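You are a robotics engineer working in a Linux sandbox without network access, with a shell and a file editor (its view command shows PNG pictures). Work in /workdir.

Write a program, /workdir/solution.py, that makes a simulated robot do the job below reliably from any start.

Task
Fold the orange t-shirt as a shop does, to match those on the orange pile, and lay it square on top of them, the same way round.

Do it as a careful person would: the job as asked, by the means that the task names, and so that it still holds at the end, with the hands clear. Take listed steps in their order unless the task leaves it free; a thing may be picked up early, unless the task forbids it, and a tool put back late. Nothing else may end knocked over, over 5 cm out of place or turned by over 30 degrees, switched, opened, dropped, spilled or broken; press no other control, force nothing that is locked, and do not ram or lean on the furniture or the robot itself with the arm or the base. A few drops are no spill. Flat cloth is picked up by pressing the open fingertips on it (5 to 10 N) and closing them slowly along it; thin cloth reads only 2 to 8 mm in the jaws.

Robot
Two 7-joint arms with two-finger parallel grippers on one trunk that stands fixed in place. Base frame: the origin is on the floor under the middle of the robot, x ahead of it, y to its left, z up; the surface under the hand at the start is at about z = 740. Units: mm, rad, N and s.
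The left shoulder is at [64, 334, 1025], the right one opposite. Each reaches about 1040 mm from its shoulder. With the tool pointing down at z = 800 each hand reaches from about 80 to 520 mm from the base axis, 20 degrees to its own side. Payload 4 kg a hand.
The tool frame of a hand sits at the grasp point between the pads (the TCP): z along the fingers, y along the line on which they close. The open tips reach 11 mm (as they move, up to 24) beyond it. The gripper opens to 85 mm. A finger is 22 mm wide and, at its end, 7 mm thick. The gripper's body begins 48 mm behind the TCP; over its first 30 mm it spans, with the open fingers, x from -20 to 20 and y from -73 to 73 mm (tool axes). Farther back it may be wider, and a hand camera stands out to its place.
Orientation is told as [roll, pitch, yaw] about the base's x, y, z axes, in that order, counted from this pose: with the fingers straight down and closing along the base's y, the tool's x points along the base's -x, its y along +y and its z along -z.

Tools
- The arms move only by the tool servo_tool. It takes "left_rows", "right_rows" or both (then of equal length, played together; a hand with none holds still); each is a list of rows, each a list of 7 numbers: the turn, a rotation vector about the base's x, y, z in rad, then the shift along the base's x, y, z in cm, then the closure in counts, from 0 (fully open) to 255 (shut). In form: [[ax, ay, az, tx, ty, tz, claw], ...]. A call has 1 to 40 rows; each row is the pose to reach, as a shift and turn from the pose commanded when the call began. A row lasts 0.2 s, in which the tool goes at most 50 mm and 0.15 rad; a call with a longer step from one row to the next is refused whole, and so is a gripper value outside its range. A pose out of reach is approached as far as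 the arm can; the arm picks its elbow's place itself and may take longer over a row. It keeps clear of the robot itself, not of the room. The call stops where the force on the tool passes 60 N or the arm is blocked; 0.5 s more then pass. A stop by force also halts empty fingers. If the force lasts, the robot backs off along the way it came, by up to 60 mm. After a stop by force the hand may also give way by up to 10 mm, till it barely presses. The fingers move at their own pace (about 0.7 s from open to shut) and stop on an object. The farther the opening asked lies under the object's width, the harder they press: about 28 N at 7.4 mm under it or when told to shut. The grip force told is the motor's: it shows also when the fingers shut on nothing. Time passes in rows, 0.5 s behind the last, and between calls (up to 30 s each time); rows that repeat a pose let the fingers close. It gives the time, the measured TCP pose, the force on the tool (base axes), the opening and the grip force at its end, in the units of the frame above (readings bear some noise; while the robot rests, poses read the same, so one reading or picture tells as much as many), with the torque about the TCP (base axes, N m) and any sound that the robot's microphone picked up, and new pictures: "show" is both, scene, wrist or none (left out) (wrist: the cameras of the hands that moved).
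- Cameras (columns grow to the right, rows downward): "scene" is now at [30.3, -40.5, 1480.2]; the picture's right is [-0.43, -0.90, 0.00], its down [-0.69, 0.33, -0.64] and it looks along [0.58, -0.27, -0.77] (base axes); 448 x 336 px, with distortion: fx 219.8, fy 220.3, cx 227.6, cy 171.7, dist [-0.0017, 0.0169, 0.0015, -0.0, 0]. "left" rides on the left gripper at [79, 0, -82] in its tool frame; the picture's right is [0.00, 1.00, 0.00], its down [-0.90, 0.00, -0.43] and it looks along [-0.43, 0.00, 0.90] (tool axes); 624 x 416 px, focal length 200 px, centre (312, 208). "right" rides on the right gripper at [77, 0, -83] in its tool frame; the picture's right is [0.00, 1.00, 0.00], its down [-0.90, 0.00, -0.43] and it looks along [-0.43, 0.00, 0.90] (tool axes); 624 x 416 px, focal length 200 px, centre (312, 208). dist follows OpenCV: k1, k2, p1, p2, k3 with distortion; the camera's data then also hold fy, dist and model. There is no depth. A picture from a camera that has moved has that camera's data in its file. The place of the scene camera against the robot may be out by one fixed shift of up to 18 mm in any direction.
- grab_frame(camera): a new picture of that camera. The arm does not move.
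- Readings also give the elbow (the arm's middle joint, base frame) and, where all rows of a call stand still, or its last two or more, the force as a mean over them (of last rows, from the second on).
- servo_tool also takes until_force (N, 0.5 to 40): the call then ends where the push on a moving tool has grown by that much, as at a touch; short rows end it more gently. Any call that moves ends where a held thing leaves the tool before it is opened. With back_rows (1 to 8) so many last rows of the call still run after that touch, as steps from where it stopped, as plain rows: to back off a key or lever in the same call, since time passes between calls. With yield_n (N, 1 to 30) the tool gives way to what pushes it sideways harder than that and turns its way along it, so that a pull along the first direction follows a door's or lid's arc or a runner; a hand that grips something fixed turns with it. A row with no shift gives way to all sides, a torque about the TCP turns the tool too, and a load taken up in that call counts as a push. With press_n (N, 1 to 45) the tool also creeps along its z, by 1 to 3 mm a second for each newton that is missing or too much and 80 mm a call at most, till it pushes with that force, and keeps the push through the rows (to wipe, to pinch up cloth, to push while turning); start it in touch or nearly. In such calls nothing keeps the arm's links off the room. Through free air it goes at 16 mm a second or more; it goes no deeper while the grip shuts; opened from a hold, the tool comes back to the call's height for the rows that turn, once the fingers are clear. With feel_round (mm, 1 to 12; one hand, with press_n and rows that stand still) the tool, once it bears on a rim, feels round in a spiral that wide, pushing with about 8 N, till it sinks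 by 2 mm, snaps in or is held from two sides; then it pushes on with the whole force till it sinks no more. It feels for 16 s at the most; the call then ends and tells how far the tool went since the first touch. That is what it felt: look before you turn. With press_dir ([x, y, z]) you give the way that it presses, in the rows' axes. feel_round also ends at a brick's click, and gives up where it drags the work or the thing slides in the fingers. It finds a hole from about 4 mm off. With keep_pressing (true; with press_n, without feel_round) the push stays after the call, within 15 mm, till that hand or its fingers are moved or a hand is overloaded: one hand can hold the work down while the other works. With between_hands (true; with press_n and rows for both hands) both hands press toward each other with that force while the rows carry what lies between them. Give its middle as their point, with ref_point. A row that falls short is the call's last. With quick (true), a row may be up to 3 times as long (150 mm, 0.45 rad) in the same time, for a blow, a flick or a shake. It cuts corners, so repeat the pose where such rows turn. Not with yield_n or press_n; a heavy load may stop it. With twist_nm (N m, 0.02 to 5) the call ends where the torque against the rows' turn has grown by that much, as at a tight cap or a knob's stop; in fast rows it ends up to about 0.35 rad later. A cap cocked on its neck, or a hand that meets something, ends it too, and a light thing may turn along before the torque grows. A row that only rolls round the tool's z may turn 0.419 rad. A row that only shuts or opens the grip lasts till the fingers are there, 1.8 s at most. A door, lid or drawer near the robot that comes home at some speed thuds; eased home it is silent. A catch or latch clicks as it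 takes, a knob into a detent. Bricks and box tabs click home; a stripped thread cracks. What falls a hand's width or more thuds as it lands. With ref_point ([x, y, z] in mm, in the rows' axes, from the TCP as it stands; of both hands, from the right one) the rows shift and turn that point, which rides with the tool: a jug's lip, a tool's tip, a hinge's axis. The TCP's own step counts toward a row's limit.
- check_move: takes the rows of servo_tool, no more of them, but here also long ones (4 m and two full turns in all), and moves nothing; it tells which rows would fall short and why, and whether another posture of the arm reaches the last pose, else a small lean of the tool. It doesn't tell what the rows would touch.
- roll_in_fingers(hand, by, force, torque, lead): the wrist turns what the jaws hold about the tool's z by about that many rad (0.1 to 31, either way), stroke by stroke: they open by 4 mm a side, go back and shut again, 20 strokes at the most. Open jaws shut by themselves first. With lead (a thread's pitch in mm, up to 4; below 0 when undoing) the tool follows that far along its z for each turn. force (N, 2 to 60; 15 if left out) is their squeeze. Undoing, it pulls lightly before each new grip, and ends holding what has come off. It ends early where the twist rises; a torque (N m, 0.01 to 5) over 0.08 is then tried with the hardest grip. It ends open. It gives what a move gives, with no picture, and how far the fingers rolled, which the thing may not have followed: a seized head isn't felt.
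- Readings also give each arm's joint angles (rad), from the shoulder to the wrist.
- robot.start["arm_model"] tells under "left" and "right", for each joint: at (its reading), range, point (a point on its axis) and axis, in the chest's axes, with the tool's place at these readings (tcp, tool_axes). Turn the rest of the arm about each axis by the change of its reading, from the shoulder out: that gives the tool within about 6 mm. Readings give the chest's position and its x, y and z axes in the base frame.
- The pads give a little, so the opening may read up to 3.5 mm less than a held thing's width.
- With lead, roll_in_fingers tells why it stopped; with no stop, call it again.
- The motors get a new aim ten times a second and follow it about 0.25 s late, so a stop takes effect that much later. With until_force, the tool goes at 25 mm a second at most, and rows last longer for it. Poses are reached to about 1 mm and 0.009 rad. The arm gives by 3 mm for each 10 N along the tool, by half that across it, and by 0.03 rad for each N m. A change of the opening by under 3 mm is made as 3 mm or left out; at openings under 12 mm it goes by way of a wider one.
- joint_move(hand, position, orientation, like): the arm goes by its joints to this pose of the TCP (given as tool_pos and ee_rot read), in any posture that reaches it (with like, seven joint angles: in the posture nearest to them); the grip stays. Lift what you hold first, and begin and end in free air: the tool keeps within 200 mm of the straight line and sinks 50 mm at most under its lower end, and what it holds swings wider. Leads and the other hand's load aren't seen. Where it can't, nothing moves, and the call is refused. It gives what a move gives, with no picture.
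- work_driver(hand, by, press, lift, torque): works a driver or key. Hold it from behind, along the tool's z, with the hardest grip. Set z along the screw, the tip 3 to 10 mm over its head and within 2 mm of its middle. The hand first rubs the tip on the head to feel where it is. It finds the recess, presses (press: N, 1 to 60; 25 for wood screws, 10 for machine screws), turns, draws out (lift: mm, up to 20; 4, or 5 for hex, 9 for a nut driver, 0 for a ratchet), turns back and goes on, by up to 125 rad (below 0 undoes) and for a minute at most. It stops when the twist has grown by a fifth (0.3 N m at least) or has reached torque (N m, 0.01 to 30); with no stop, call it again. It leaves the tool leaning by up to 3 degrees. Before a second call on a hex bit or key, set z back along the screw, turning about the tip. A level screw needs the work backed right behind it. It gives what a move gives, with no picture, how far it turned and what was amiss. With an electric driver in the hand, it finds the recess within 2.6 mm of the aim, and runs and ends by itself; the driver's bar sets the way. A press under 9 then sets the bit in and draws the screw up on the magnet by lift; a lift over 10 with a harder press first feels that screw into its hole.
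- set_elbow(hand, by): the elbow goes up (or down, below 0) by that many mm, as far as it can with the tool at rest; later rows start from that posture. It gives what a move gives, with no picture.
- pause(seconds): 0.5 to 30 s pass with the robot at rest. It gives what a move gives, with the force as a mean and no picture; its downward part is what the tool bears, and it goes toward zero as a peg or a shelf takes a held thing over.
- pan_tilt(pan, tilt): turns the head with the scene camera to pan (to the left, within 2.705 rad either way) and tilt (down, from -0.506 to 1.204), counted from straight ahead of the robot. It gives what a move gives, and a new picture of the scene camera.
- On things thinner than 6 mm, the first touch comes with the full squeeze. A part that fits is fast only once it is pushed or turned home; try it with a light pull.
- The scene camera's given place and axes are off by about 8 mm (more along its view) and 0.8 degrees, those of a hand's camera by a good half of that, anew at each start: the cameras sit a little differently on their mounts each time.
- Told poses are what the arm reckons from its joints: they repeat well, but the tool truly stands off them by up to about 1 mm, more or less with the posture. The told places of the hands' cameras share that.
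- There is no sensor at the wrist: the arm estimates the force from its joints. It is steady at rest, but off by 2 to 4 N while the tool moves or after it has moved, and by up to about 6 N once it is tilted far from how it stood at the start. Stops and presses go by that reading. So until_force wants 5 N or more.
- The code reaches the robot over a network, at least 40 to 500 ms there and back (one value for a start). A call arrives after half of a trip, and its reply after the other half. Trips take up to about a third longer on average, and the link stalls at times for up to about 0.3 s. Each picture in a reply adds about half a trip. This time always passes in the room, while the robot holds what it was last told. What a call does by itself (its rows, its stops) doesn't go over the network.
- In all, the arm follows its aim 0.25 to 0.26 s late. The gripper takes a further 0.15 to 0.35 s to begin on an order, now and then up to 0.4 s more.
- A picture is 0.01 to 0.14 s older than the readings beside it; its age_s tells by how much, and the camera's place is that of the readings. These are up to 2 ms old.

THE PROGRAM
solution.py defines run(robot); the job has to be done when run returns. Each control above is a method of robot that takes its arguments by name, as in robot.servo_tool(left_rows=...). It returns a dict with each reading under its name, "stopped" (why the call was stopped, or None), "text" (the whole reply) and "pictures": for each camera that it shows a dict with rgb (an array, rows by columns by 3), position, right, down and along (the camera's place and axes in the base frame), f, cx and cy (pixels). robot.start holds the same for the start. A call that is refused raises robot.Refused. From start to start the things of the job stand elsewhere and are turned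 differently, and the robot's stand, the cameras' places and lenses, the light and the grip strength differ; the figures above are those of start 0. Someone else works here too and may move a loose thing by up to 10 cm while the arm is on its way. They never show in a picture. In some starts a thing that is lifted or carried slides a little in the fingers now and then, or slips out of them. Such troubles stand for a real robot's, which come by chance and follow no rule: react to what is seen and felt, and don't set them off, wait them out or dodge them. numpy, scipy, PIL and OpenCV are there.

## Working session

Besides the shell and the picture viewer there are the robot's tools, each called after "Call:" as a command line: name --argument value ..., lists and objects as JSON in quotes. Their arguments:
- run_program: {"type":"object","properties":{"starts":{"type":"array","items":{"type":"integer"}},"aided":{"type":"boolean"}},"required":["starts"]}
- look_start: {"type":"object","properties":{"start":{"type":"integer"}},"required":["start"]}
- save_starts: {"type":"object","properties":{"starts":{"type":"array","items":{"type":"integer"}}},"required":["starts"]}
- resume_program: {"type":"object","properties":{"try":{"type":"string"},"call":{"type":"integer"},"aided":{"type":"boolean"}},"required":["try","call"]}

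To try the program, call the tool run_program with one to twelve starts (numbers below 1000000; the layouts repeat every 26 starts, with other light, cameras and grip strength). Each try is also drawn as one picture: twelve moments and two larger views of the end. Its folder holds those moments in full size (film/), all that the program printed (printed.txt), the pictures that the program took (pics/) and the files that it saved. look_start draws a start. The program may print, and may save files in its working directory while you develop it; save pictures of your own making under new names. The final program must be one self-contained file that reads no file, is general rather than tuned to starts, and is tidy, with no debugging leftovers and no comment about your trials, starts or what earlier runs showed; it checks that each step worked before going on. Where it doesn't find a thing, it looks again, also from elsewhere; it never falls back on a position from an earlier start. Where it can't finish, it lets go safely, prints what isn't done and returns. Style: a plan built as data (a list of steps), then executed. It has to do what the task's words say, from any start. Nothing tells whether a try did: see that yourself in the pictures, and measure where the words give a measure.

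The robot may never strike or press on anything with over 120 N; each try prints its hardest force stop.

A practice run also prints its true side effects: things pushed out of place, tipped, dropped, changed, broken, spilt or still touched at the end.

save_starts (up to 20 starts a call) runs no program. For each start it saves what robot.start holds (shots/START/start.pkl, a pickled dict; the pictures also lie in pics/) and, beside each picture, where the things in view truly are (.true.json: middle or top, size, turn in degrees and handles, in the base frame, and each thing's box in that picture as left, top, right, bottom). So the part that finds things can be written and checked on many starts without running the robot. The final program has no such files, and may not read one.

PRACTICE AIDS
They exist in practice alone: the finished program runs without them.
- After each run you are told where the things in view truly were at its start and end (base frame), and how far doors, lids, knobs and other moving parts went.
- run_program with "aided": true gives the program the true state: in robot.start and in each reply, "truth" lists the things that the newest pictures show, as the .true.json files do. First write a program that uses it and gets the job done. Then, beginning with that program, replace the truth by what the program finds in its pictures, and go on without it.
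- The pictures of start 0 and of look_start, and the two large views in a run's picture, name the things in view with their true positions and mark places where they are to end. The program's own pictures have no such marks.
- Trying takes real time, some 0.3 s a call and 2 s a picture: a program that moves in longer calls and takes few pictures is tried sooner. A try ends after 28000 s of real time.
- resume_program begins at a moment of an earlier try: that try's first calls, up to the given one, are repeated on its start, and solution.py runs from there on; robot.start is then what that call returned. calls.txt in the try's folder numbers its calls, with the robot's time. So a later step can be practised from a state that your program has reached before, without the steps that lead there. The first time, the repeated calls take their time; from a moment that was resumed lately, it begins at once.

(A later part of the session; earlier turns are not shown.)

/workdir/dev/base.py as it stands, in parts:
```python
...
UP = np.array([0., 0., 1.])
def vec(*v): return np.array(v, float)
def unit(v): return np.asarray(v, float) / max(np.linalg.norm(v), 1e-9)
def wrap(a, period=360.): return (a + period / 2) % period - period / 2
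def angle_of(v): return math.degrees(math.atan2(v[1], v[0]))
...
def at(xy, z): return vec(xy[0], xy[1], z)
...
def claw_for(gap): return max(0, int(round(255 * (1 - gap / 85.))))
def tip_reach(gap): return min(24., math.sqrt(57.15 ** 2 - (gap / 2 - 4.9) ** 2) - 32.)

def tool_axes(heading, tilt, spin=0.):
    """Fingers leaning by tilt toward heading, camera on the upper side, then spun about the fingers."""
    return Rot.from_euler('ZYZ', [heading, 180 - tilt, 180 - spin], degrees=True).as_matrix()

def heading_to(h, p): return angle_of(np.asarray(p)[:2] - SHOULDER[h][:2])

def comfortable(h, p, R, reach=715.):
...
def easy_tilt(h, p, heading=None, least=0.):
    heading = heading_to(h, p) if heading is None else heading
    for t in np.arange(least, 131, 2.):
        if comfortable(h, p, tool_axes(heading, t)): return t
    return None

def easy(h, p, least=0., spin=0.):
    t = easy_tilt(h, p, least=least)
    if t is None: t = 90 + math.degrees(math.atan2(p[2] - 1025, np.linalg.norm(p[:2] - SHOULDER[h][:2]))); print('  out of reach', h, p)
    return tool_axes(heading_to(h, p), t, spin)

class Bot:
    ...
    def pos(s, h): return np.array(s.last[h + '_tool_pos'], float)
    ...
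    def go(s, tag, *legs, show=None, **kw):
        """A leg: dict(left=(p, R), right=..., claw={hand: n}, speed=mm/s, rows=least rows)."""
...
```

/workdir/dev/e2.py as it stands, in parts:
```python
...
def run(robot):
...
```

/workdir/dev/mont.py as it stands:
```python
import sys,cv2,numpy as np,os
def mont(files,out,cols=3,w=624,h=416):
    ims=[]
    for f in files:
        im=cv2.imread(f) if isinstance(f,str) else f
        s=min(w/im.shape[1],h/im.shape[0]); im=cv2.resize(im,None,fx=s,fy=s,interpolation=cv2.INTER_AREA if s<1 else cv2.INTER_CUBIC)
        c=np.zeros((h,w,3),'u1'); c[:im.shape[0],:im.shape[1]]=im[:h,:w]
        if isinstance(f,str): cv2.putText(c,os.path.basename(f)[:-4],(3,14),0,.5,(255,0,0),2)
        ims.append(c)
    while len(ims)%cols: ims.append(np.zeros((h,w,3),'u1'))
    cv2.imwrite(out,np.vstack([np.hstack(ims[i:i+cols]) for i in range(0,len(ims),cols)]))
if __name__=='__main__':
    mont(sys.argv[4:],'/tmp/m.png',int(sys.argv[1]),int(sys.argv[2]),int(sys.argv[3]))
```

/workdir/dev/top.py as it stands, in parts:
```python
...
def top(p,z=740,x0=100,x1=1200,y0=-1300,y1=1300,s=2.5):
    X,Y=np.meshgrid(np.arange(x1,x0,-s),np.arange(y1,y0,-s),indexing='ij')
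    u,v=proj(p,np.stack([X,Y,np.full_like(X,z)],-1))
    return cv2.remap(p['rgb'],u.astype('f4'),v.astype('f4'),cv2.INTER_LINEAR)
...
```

View /tmp/m.png

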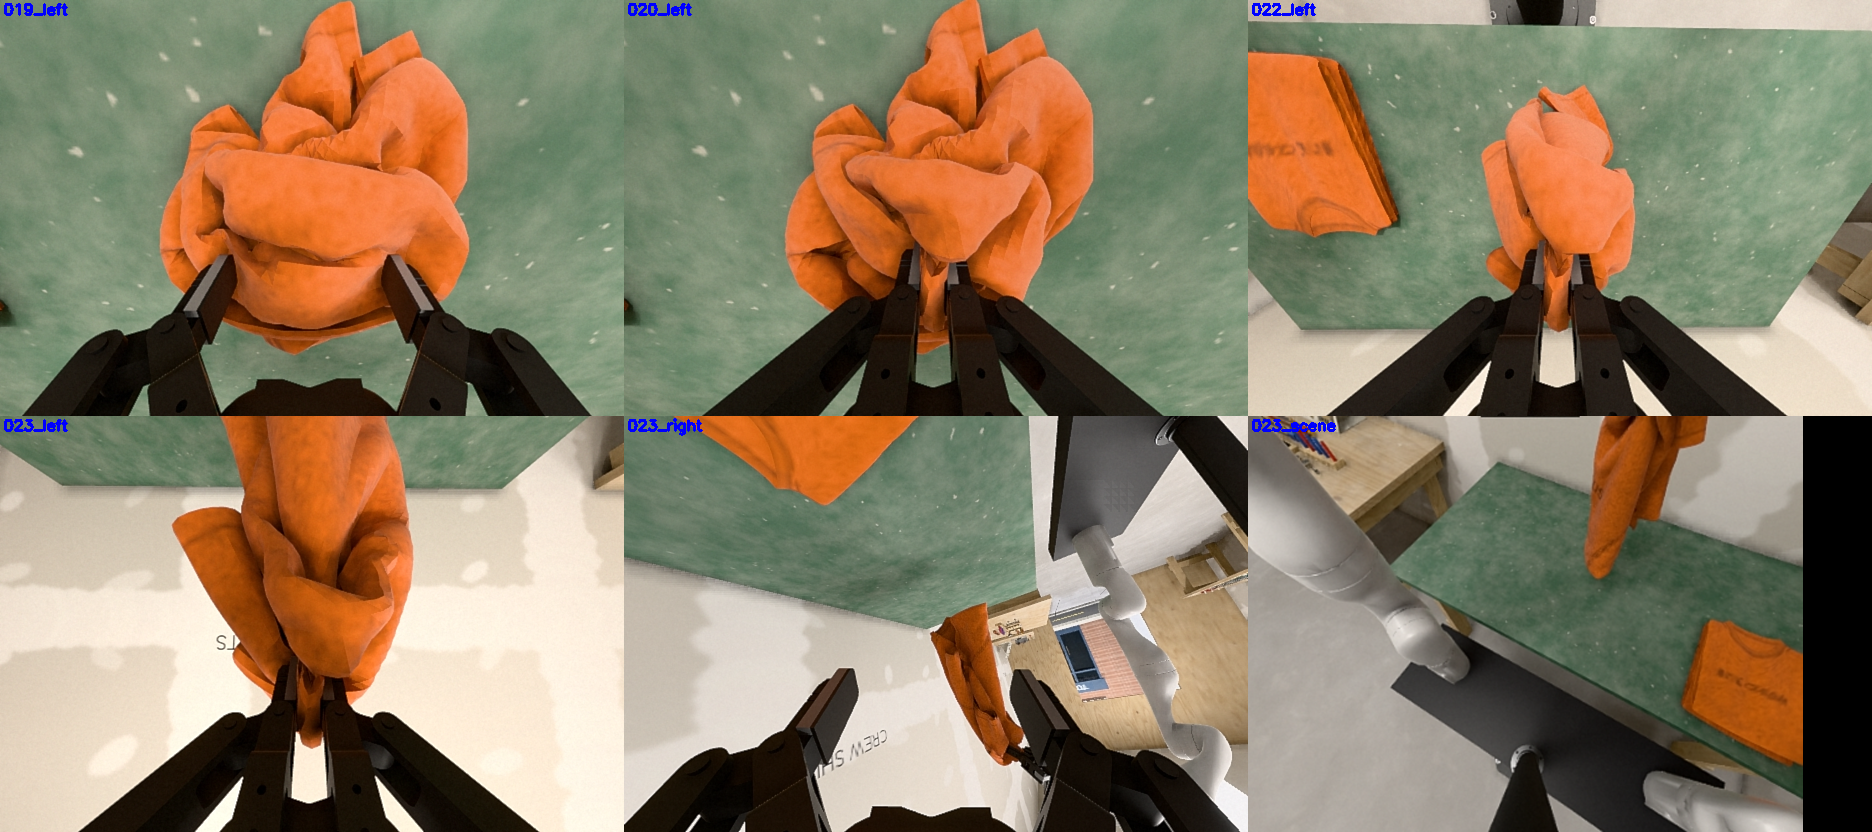

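```bash
cd /workdir; F=""; for s in 7 16 21; do P=runs/005_start$s/pics; F="$F $P/009_right.png $P/010_right.png $P/015_scene.png $P/018_left.png"; done; python3 dev/mont.py 4 480 320 $F
```

```text
[ WARN:0@0.096] global loadsave.cpp:275 findDecoder imread_('runs/005_start21/pics/018_left.png'): can't open/read file: check file path/integrity
Traceback (most recent call last):
  File "/workdir/dev/mont.py", line 13, in <module>
    mont(sys.argv[4:],'/tmp/m.png',int(sys.argv[1]),int(sys.argv[2]),int(sys.argv[3]))
    ~~~~^^^^^^^^^^^^^^^^^^^^^^^^^^^^^^^^^^^^^^^^^^^^^^^^^^^^^^^^^^^^^^^^^^^^^^^^^^^^^^
  File "/workdir/dev/mont.py", line 6, in mont
    s=min(w/im.shape[1],h/im.shape[0]); im=cv2.resize(im,None,fx=s,fy=s,interpolation=cv2.INTER_AREA if s<1 else cv2.INTER_CUBIC)
            ^^^^^^^^
AttributeError: 'NoneType' object has no attribute 'shape'
```

View /tmp/m.png

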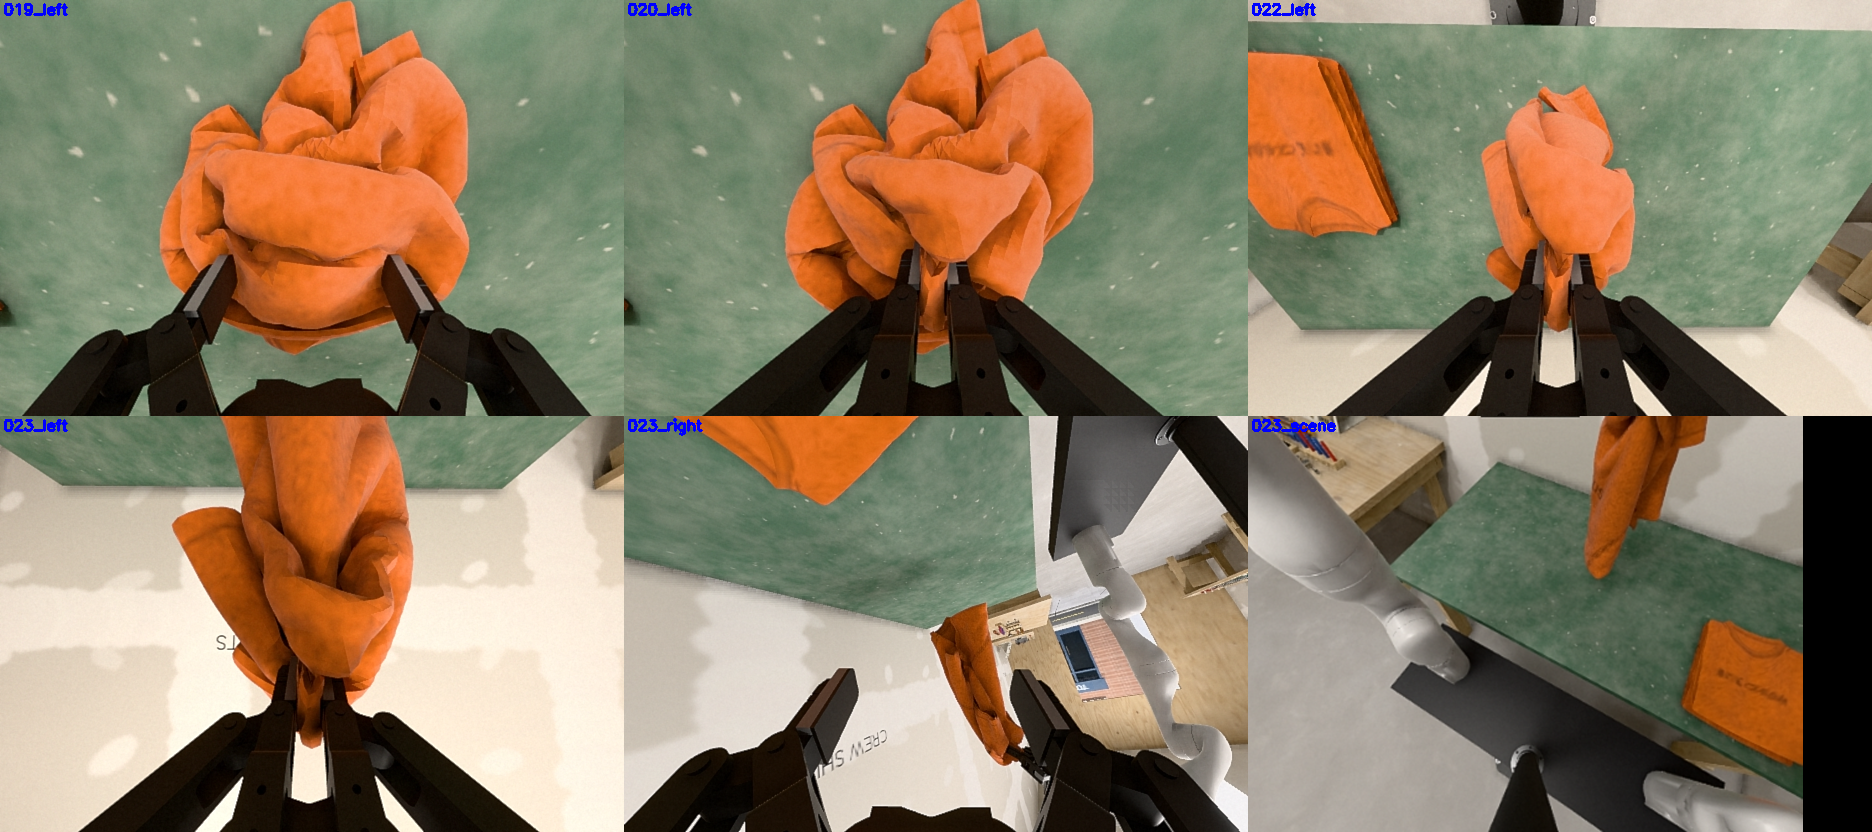

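```bash
cd /workdir; cat > dev/mv.py <<'E'
"""mv.py cols w h run[,run..] cam:index ..."""
import sys,glob,os,cv2,numpy as np
sys.path.insert(0,'/workdir/dev')
from mont import mont
if os.path.exists('/tmp/m.png'): os.remove('/tmp/m.png')
F=[]
for r in sys.argv[4].split(','):
    for d in sorted(glob.glob(f'/workdir/runs/{r}')):
        for a in sys.argv[5:]:
            c,i=a.split(':'); fs=sorted(glob.glob(f'{d}/pics/*_{c}.png')) or sorted(glob.glob(f'{d}/{c}*.png')) or sorted(glob.glob(f'{d}/{c}*.jpg'))
            try: sel=fs if i=='' else [fs[int(i)]]
            except IndexError: F.append(np.zeros((10,10,3),'u1')); continue
            for f in sel:
                im=cv2.imread(f); k=im.shape[1]/624
                cv2.putText(im,d.split('start')[-1]+' '+os.path.basename(f)[:-4],(3,int(22*k)),0,.7*k,(255,0,0),2); F.append(im)
mont(F,'/tmp/m.png',int(sys.argv[1]),int(sys.argv[2]),int(sys.argv[3]))
E
python3 dev/mv.py 4 480 320 '005_*' right:1 right:2 scene:-2 left:-1
```

```text
(no output)
```

View /tmp/m.png

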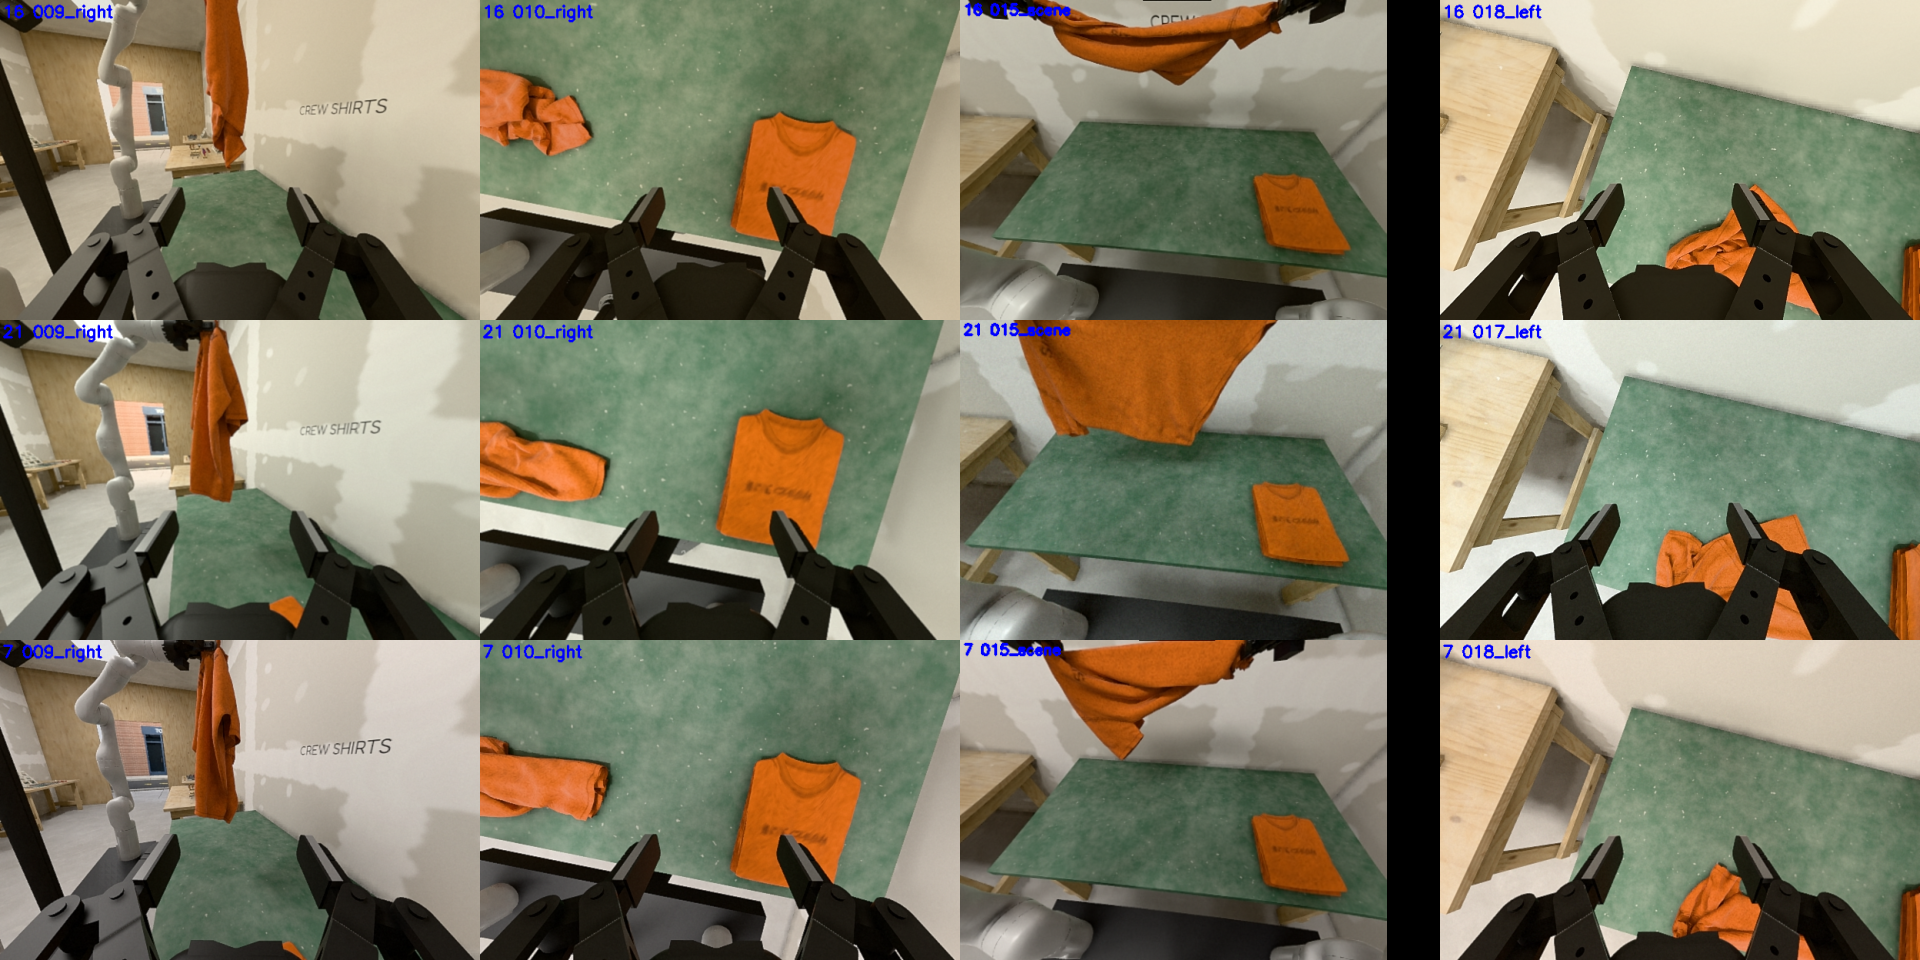

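```bash
cd /workdir; python3 - <<'E'
import sys,json,cv2,numpy as np,glob
sys.path.insert(0,'dev')
from top import top
from mont import mont
F=[]
for s in (7,16,21):
    f=sorted(glob.glob(f'runs/005_start{s}/pics/*_scene.png'))[-1]
    p=json.load(open(f[:-3]+'json')); p['rgb']=cv2.imread(f)
    F.append(top(p,x0=150,x1=850,y0=-300,y1=650,s=1.5))
for f in ('runs/005_start21/pics/012_right.png','runs/005_start21/pics/015_right.png','runs/005_start21/pics/015_left.png'):
    import os
    if os.path.exists(f): F.append(f)
mont(F,'/tmp/m.png',3,634,467)
E
```

```text
(no output)
```

View /tmp/m.png

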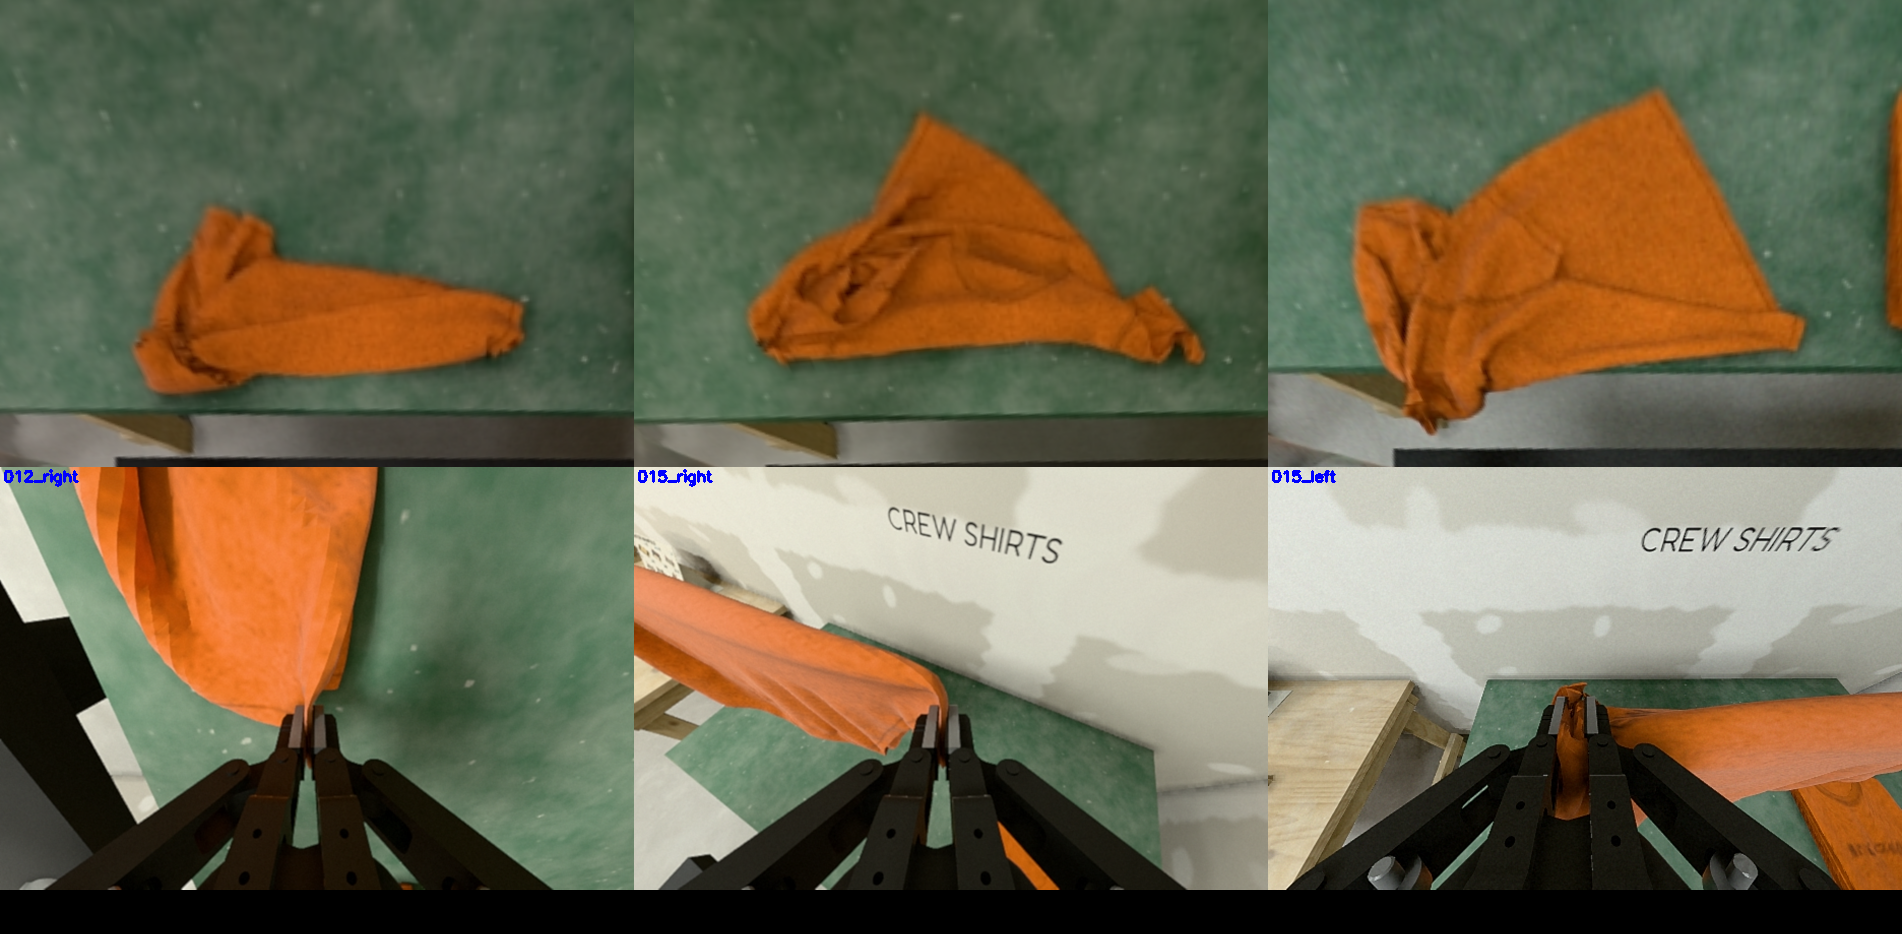

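```bash
cd /workdir; cat > dev/prims.py <<'E'
TZ = 740.
L_, R_ = 'left', 'right'
def pinch_pose(h, xy, close_deg, gap, depth, z0=TZ):
    phi = heading_to(h, xy); p = at(xy, z0 + tip_reach(gap) - depth)
    R = tool_axes(phi, 0, wrap(close_deg - (phi + 90), 180))
    if not comfortable(h, p + 70 * UP, R):
        t = easy_tilt(h, p + 70 * UP) or 60; R = tool_axes(phi, t)
        p = at(xy, z0 - depth + 11 * math.sin(math.radians(t))) - tip_reach(gap) * R[:, 2]
    return p, R

def pinch(b, tg, gap=45., depth=2., lift=60, show=None, z0=TZ, look=None):
    P = {h: pinch_pose(h, xy, cd, gap, depth, z0) for h, (xy, cd) in tg.items()}
    def leg(dz, **k): return {**{h: (p + dz * UP, R) for h, (p, R) in P.items()}, **k}
    first = [leg(70, claw={h: claw_for(gap) for h in P}), leg(12, speed=200), leg(0, speed=40)]
    rest = [leg(24 - tip_reach(gap), claw={h: 255 for h in P}, ramp=True, rows=4), {'rows': 3}, leg(lift, speed=150)]
    if look: b.go('down', *first, show=look); b.go('shut', *rest, show=show)
    else: b.go('pinch', *first, *rest, show=show)

def pair(x, z, yc, w, least=0):
    pl = vec(x, yc + w / 2, z); pr = vec(x, yc - w / 2, z)
    return {L_: (pl, easy(L_, pl, least)), R_: (pr, easy(R_, pr, least))}

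def view_leg(x, yc, w=460, z=1200):
    out = {}
    for h, sg in ((L_, 1), (R_, -1)):
        p = vec(x, yc + sg * w / 2, z); phi = heading_to(h, p)
        out[h] = (p, tool_axes(phi, easy_tilt(h, p) or 0, wrap(-sg * 90 - phi)))
    return out
E
cat > dev/e3.py <<'E'
def run(robot):
    b = Bot(robot); T = b.truth
    a, c = np.array(T['own_corners'][0][:2]), np.array(T['own_corners'][1][:2])
    cen = np.array(T['centre'][:2])
    if a[1] < c[1]: a, c = c, a
    tg = {}
    for h, p in ((L_, a), (R_, c)):
        d = unit(p - cen); tg[h] = (p - 22 * d, angle_of(d) + 90)
    pinch(b, tg, show='wrist')
    span = np.linalg.norm(b.pos(L_) - b.pos(R_)); print('span', span)
    yc = 130
    b.go('up', pair(550, 1100, yc, span - 20, 30), pair(650, 1560, yc, span - 20, 70), {'rows': 2}, show='both')
    pl, pr = b.pos(L_), b.pos(R_)
    b.go('stretch', {L_: (pl + vec(0, 80, 0), None), R_: (pr - vec(0, 80, 0), None), 'speed': 100}, until_force=5, show='both')
    span = np.linalg.norm(b.pos(L_) - b.pos(R_)) - 10; print('span', span)
    b.go('lay', pair(900, 1520, yc, span, 70), pair(860, 1380, yc, span, 60), pair(400, 850, yc, span, 10), {**pair(320, 775, yc, span, 0), 'speed': 200})
    b.go('open', {'claw': {L_: 130, R_: 130}, 'rows': 4}, pair(300, 880, yc, span + 40), {**view_leg(600, yc), 'claw': {L_: 0, R_: 0}}, show='both')
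E
cat dev/base.py dev/prims.py dev/e3.py > solution.py; python3 dev/mock.py 21 | grep MOCK
```

```text
   MOCK short right 7 10 [410. -54. 927.] [ 0.06  1.44 -2.07  1.67  1.37  2.04  3.05]
   MOCK short right 8 68 [407. -41. 911.] [ 0.1   1.5  -2.1   1.68  1.43  2.04  3.05]
   MOCK short right 9 128 [405. -29. 895.] [ 0.15  1.55 -2.11  1.69  1.47  2.04  3.05]
   MOCK short right 10 189 [402. -16. 879.] [ 0.18  1.59 -2.11  1.69  1.51  2.04  3.05]
   MOCK short right 11 250 [399.  -4. 863.] [ 0.21  1.62 -2.09  1.69  1.55  2.04  3.05]
   MOCK short right 12 310 [396.   9. 847.] [ 0.22  1.64 -2.07  1.71  1.59  2.04  3.05]
   MOCK short right 13 371 [393.  21. 830.] [ 0.23  1.65 -2.02  1.72  1.61  2.02  3.05]
   MOCK short right 14 372 [393.  21. 801.] [ 0.19  1.64 -1.9   1.75  1.61  1.89  3.05]
   MOCK short right 15 373 [393.  21. 772.] [ 0.16  1.61 -1.76  1.77  1.61  1.76  3.05]
   MOCK short right 16 373 [393.  21. 766.] [ 0.16  1.61 -1.74  1.77  1.61  1.73  3.05]
   MOCK short right 17 372 [393.  21. 760.] [ 0.15  1.6  -1.71  1.77  1.61  1.7   3.05]
   MOCK short right 18 372 [393.  21. 761.] [ 0.15  1.6  -1.71  1.77  1.61  1.7   3.05]
   MOCK short right 19 373 [393.  21. 761.] [ 0.15  1.6  -1.71  1.77  1.61  1.7   3.05]
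   MOCK short right 20 373 [393.  21. 762.] [ 0.15  1.6  -1.71  1.77  1.61  1.71  3.05]
   MOCK short right 21 373 [393.  21. 762.] [ 0.15  1.6  -1.72  1.77  1.61  1.71  3.05]
   MOCK short right 22 373 [393.  21. 762.] [ 0.15  1.6  -1.72  1.77  1.61  1.71  3.05]
   MOCK short right 23 373 [393.  21. 762.] [ 0.15  1.6  -1.72  1.77  1.61  1.71  3.05]
   MOCK short right 24 373 [393.  21. 762.] [ 0.15  1.6  -1.72  1.77  1.61  1.71  3.05]
   MOCK short right 25 373 [393.  21. 791.] [ 0.18  1.63 -1.85  1.75  1.61  1.85  3.05]
   MOCK short right 26 372 [393.  21. 820.] [ 0.22  1.65 -1.98  1.73  1.61  1.98  3.05]
   MOCK joint speed right 1.86
   MOCK short right 0 63 [396.  24. 849.] [ 0.24  1.58 -1.98  1.7   1.61  2.    3.05]
   MOCK short right 1 127 [413.  30. 877.] [ 0.25  1.5  -1.97  1.67  1.61  2.    3.05]
   MOCK short right 2 194 [430.  35. 905.] [ 0.24  1.43 -1.95  1.64  1.61  1.98  3.05]
   MOCK short right 3 262 [447.  40. 933.] [ 0.23  1.36 -1.93  1.63  1.61  1.94  3.05]
   MOCK short right 4 332 [465.  46. 961.] [ 0.2   1.29 -1.91  1.61  1.61  1.89  3.05]
   MOCK short right 5 403 [482.  51. 988.] [ 0.17  1.23 -1.9   1.59  1.61  1.83  3.05]
   MOCK short right 6 485 [ 499.   56. 1016.] [ 0.09  1.15 -1.83  1.57  1.56  1.71  3.05]
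   MOCK short right 7 579 [ 516.   62. 1044.] [-0.03  1.1  -1.79  1.58  1.52  1.61  3.05]
   MOCK short right 8 673 [ 533.   67. 1072.] [-0.17  1.07 -1.79  1.57  1.5   1.46  3.05]
   MOCK short right 9 773 [ 550.   73. 1100.] [-0.29  1.09 -1.82  1.55  1.48  1.33  3.05]
   MOCK short right 10 803 [ 567.   73. 1177.] [-0.51  1.02 -1.85  1.57  1.47  0.98  3.05]
   MOCK short right 11 652 [ 583.   73. 1253.] [-0.81  0.35 -1.2   1.65  1.73 -0.35  3.05]
   MOCK short right 12 51 [ 600.   73. 1330.] [ 0.67  0.27  0.05  1.07  3.05 -0.83  3.05]
   MOCK short right 13 50 [ 617.   73. 1407.] [ 0.66  0.27  0.05  0.94  3.05 -0.8   3.05]
   MOCK short right 14 47 [ 633.   73. 1483.] [ 0.64  0.3   0.05  0.78  3.05 -0.78  3.05]
   MOCK short right 15 41 [ 650.   73. 1560.] [ 0.62  0.38  0.06  0.55  3.05 -0.78  3.05]
   MOCK short right 16 41 [ 650.   73. 1560.] [ 0.62  0.38  0.06  0.55  3.05 -0.78  3.05]
   MOCK short right 17 41 [ 650.   73. 1560.] [ 0.62  0.38  0.06  0.55  3.05 -0.78  3.05]
   MOCK joint speed right 7.42
   MOCK short right 0 10 [ 645.   59. 1561.] [ 0.54  0.34 -0.03  0.61  3.05 -0.76  3.05]
   MOCK short right 1 19 [ 645.   39. 1561.] [ 0.45  0.31 -0.13  0.65  3.05 -0.75  3.05]
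   MOCK short right 2 29 [ 645.   19. 1561.] [ 0.34  0.29 -0.24  0.69  3.05 -0.74  3.05]
   MOCK short right 3 38 [ 6.450e+02 -1.000e+00  1.561e+03] [ 0.21  0.28 -0.37  0.72  3.05 -0.74  3.05]
   MOCK joint speed left 1.81
   MOCK short right 0 28 [ 705.    6. 1552.] [ 0.24  0.33 -0.33  0.84  3.05 -0.4   3.05]
   MOCK short right 1 49 [ 770.    6. 1541.] [ 0.29  0.45 -0.24  0.86  3.05 -0.1   3.05]
   MOCK short right 2 54 [ 835.    5. 1531.] [ 0.36  0.62 -0.1   0.75  3.05  0.14  3.05]
   MOCK short right 3 15 [ 900.    5. 1520.] [0.41 0.9  0.14 0.39 3.05 0.22 3.05]
   MOCK short right 4 40 [ 890.    5. 1485.] [0.4  0.77 0.05 0.6  3.05 0.11 3.05]
   MOCK short right 5 48 [ 880.    5. 1450.] [ 0.4   0.7   0.02  0.66  3.05 -0.08  3.05]
   MOCK short right 6 47 [ 870.    5. 1415.] [ 0.4   0.68  0.03  0.63  3.05 -0.32  3.05]
   MOCK short right 7 42 [ 860.    5. 1380.] [ 0.41  0.7   0.04  0.51  3.05 -0.61  3.05]
   MOCK short right 8 59 [ 809.    5. 1321.] [ 0.42  0.56  0.    0.85  3.05 -0.54  3.05]
   MOCK short right 9 69 [ 758.    5. 1262.] [ 0.43  0.47 -0.02  1.07  3.05 -0.54  3.05]
   MOCK short right 10 75 [ 707.    5. 1203.] [ 0.46  0.4  -0.03  1.25  3.05 -0.55  3.05]
   MOCK short right 11 77 [ 656.    5. 1144.] [ 0.49  0.37 -0.03  1.4   3.05 -0.57  3.05]
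   MOCK short right 12 77 [ 604.    5. 1086.] [ 0.55  0.35 -0.01  1.52  3.05 -0.59  3.05]
   MOCK short right 13 75 [ 553.    5. 1027.] [ 0.61  0.36  0.01  1.64  3.05 -0.6   3.05]
   MOCK short right 14 70 [502.   5. 968.] [ 0.67  0.39  0.02  1.73  3.05 -0.6   3.05]
   MOCK short right 15 63 [451.   5. 909.] [ 0.73  0.44  0.02  1.81  3.05 -0.59  3.05]
   MOCK short right 16 54 [400.   5. 850.] [ 0.78  0.53  0.    1.87  3.05 -0.57  3.05]
   MOCK short right 17 55 [373.   5. 825.] [ 0.83  0.57  0.01  1.9   3.05 -0.56  3.05]
   MOCK short right 18 55 [347.   5. 800.] [ 0.87  0.62  0.01  1.91  3.05 -0.55  3.05]
   MOCK short right 19 54 [320.   5. 775.] [ 0.92  0.67  0.01  1.92  3.05 -0.55  3.05]
   MOCK joint speed right 1.82
   MOCK joint speed left 2.35
   MOCK short right 4 27 [305.  -0. 828.] [ 0.93  0.54  0.01  1.94  3.05 -0.67  3.05]
   MOCK short right 5 54 [300. -15. 880.] [ 0.92  0.42  0.    1.92  3.05 -0.8   3.05]
   MOCK short right 6 118 [350. -29. 933.] [ 0.7   0.38 -0.17  1.77  3.05 -0.99  3.05]
   MOCK short right 7 178 [400. -43. 987.] [ 0.46  0.39 -0.39  1.56  3.05 -1.21  3.05]
   MOCK short right 8 233 [ 450.  -58. 1040.] [ 0.32  0.46 -0.55  1.28  3.05 -1.47  3.05]
   MOCK short right 9 275 [ 500.  -72. 1093.] [ 0.32  0.54 -0.56  0.95  3.05 -1.75  3.05]
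   MOCK short right 10 304 [ 550.  -86. 1147.] [ 0.42  0.64 -0.33  0.57  3.05 -1.95  3.05]
   MOCK short right 11 364 [ 600. -100. 1200.] [ 0.41  0.79 -0.01  0.12  3.05 -2.04  3.05]
   MOCK joint speed right 2.29
```

Call:
resume_program --try "005_start21" --call 13 --aided true

```text
start 21: the program ran to its end; ended at 85 s after 5 calls; force stops 0; side effects: none; picture: runs/006_start21/film.png
truly, at the start (base frame, mm): orange t-shirt middle [513.0, 13.0, 781.0], its own corners (two of the hem, then the upper outer ends) [[371.0, 23.0, 742.0], [509.0, 31.0, 741.0], [449.0, -82.0, 743.0], [427.0, 73.0, 741.0]], the middle of its top edge [652.0, 38.0, 749.0], 13% lying open; folded orange t-shirt middle [516.0, -412.0, 769.0], turned -89.0 degrees; folded orange t-shirt middle [522.0, -408.0, 749.0], turned -91.0 degrees
truly, at the end (base frame, mm): orange t-shirt middle [595.0, 135.0, 746.0], its own corners (two of the hem, then the upper outer ends) [[339.0, 350.0, 754.0], [303.0, -103.0, 751.0], [737.0, -38.0, 741.0], [810.0, 395.0, 761.0]], the middle of its top edge [898.0, 115.0, 742.0], 79% lying open
[ 127| 68.0] pinch    l [658, 75, 821] F[0, -1, -1] g4.5 r [350, -125, 820] F[0, 2, 0] g2.7 
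      T [[674, 64, 806], [349, -140, 821], [519, 322, 750], [495, 505, 747]] neck [196, 422, 697] open 0.51 top 821.0
span 367.01810582040775
[ 170| 72.0] up       l [650, 304, 1560] F[-1, -1, 2] g4.5 r [650, -44, 1560] F[-2, -1, -4] g2.7 
      T [[671, 303, 1573], [645, -45, 1546], [653, 100, 1046], [717, 322, 1000]] neck [665, 104, 898] open 0.11 top 1579.0
   SHORT left 24 0.01 [0.175, 0.222, 0.632, 0.553, -0.555, 1.223, 0.251] []
   SHORT right 27 0.01 [-2.314, -0.365, -1.787, 0.649, -1.161, 1.157, 0.459] []
[ 200| 75.4] stretch  l [652, 359, 1559] F[1, -4, 1] g3.6 r [650, -97, 1558] F[-1, 1, -5] g3.3 STOP stopped in row 5 (left hand): the force on the tool changed by as much as was asked; the commanded pose now lies on the row's line, as far along as the tool got
      T [[672, 358, 1572], [645, -99, 1545], [605, -42, 1046], [709, 356, 999]] neck [675, 110, 918] open 0.09 top 1578.0
span 446.7042259493556
[ 251| 80.4] lay      l [318, 354, 776] F[2, -4, 0] g3.6 r [319, -95, 777] F[1, 6, -1] g3.3 
[ 299| 85.3] open     l [599, 362, 1201] F[1, 0, -1] g85.2 r [600, -102, 1201] F[-2, 2, -2] g84.9 
      T [[339, 350, 754], [303, -103, 751], [737, -38, 741], [810, 395, 761]] neck [898, 115, 742] open 0.79 top 771.0
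```

```bash
cd /workdir; python3 dev/mv.py 3 624 416 '006_*' scene:-3 scene:-2 scene:-1 left:-1 right:-1 right:-2
```

```text
(no output)
```

View /tmp/m.png

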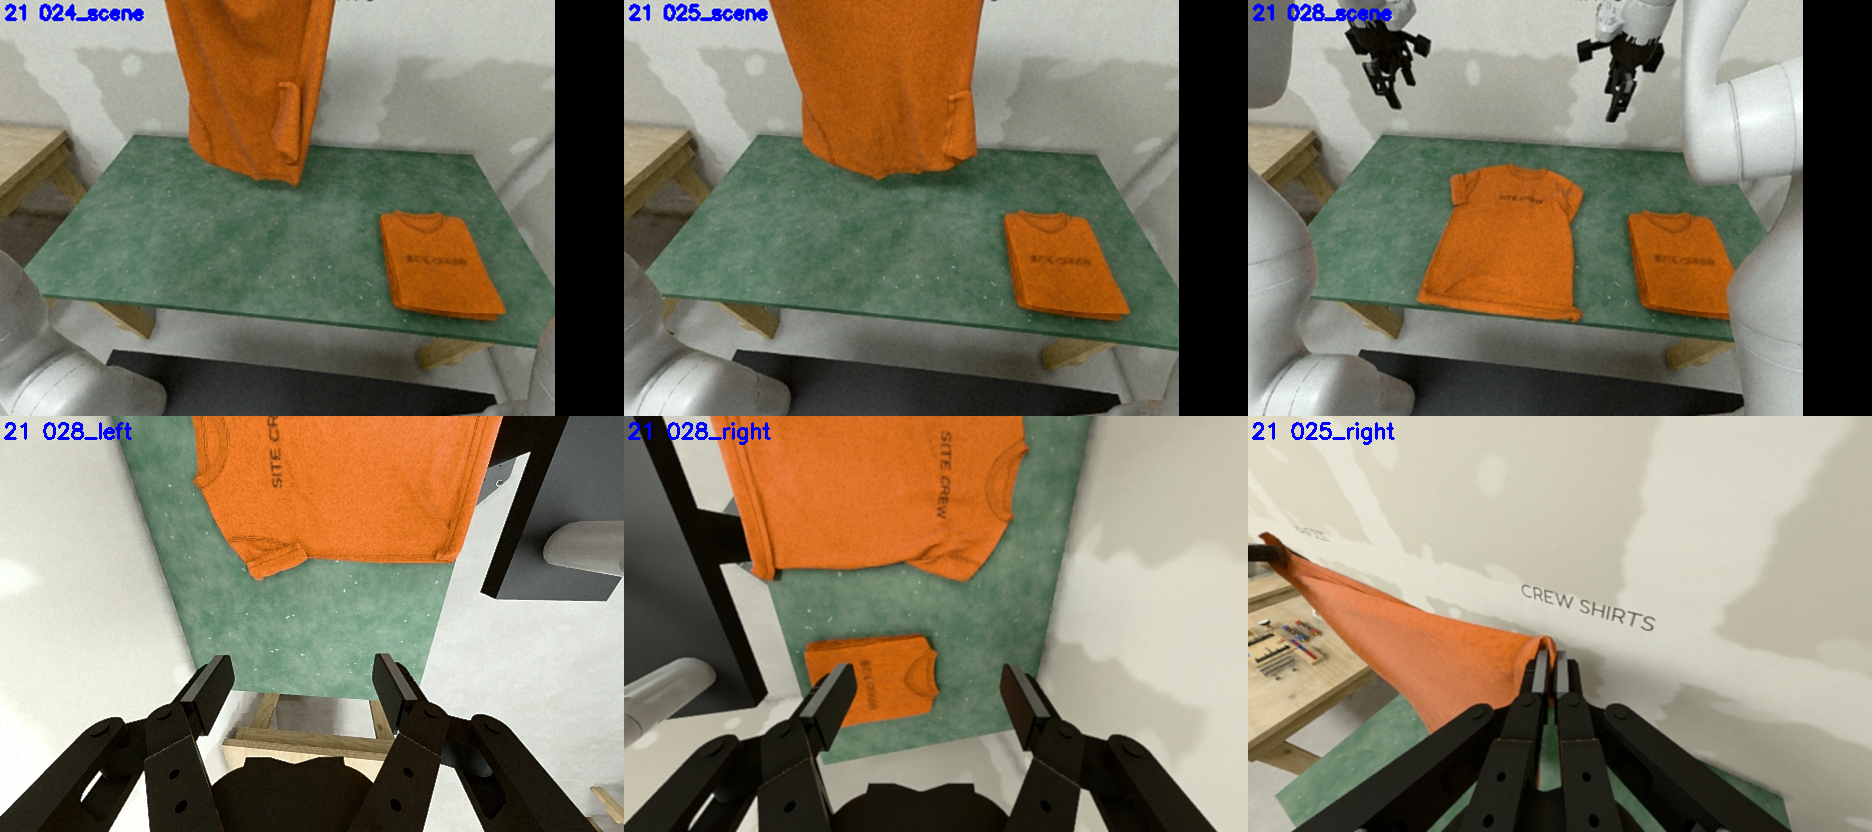

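```bash
cd /workdir; cat > dev/rect.py <<'E'
"""rect.py x0 x1 y0 y1 mm_per_px cols file..."""
import sys,json,cv2,numpy as np,os
sys.path.insert(0,'/workdir/dev')
from top import top
from mont import mont
def load(f):
    p=json.load(open(f[:-3]+'json')); p['rgb']=cv2.imread(f); return p
def rect(f,x0,x1,y0,y1,s,z=743,grid=100):
    im=top(load(f),z=z,x0=x0,x1=x1,y0=y0,y1=y1,s=s)
    for y in range(int(np.ceil(y0/grid))*grid,int(y1),grid):
        u=int((y1-y)/s); cv2.putText(im,str(y),(u-12,12),0,.4,(255,0,0))
        for x in range(int(np.ceil(x0/grid))*grid,int(x1),grid):
            cv2.drawMarker(im,(u,int((x1-x)/s)),(255,0,0),cv2.MARKER_CROSS,6)
    for x in range(int(np.ceil(x0/grid))*grid,int(x1),grid): cv2.putText(im,str(x),(0,int((x1-x)/s)+4),0,.4,(255,0,0))
    return im
if __name__=='__main__':
    if os.path.exists('/tmp/m.png'): os.remove('/tmp/m.png')
    x0,x1,y0,y1,s,c=map(float,sys.argv[1:7])
    F=[rect(f,x0,x1,y0,y1,s) for f in sys.argv[7:]]
    mont(F,'/tmp/m.png',int(c),F[0].shape[1],F[0].shape[0])
E
P=runs/006_start21/pics; python3 dev/rect.py 230 1000 -220 480 1.15 3 $P/028_left.png $P/028_right.png $P/028_scene.png
```

```text
(no output)
```

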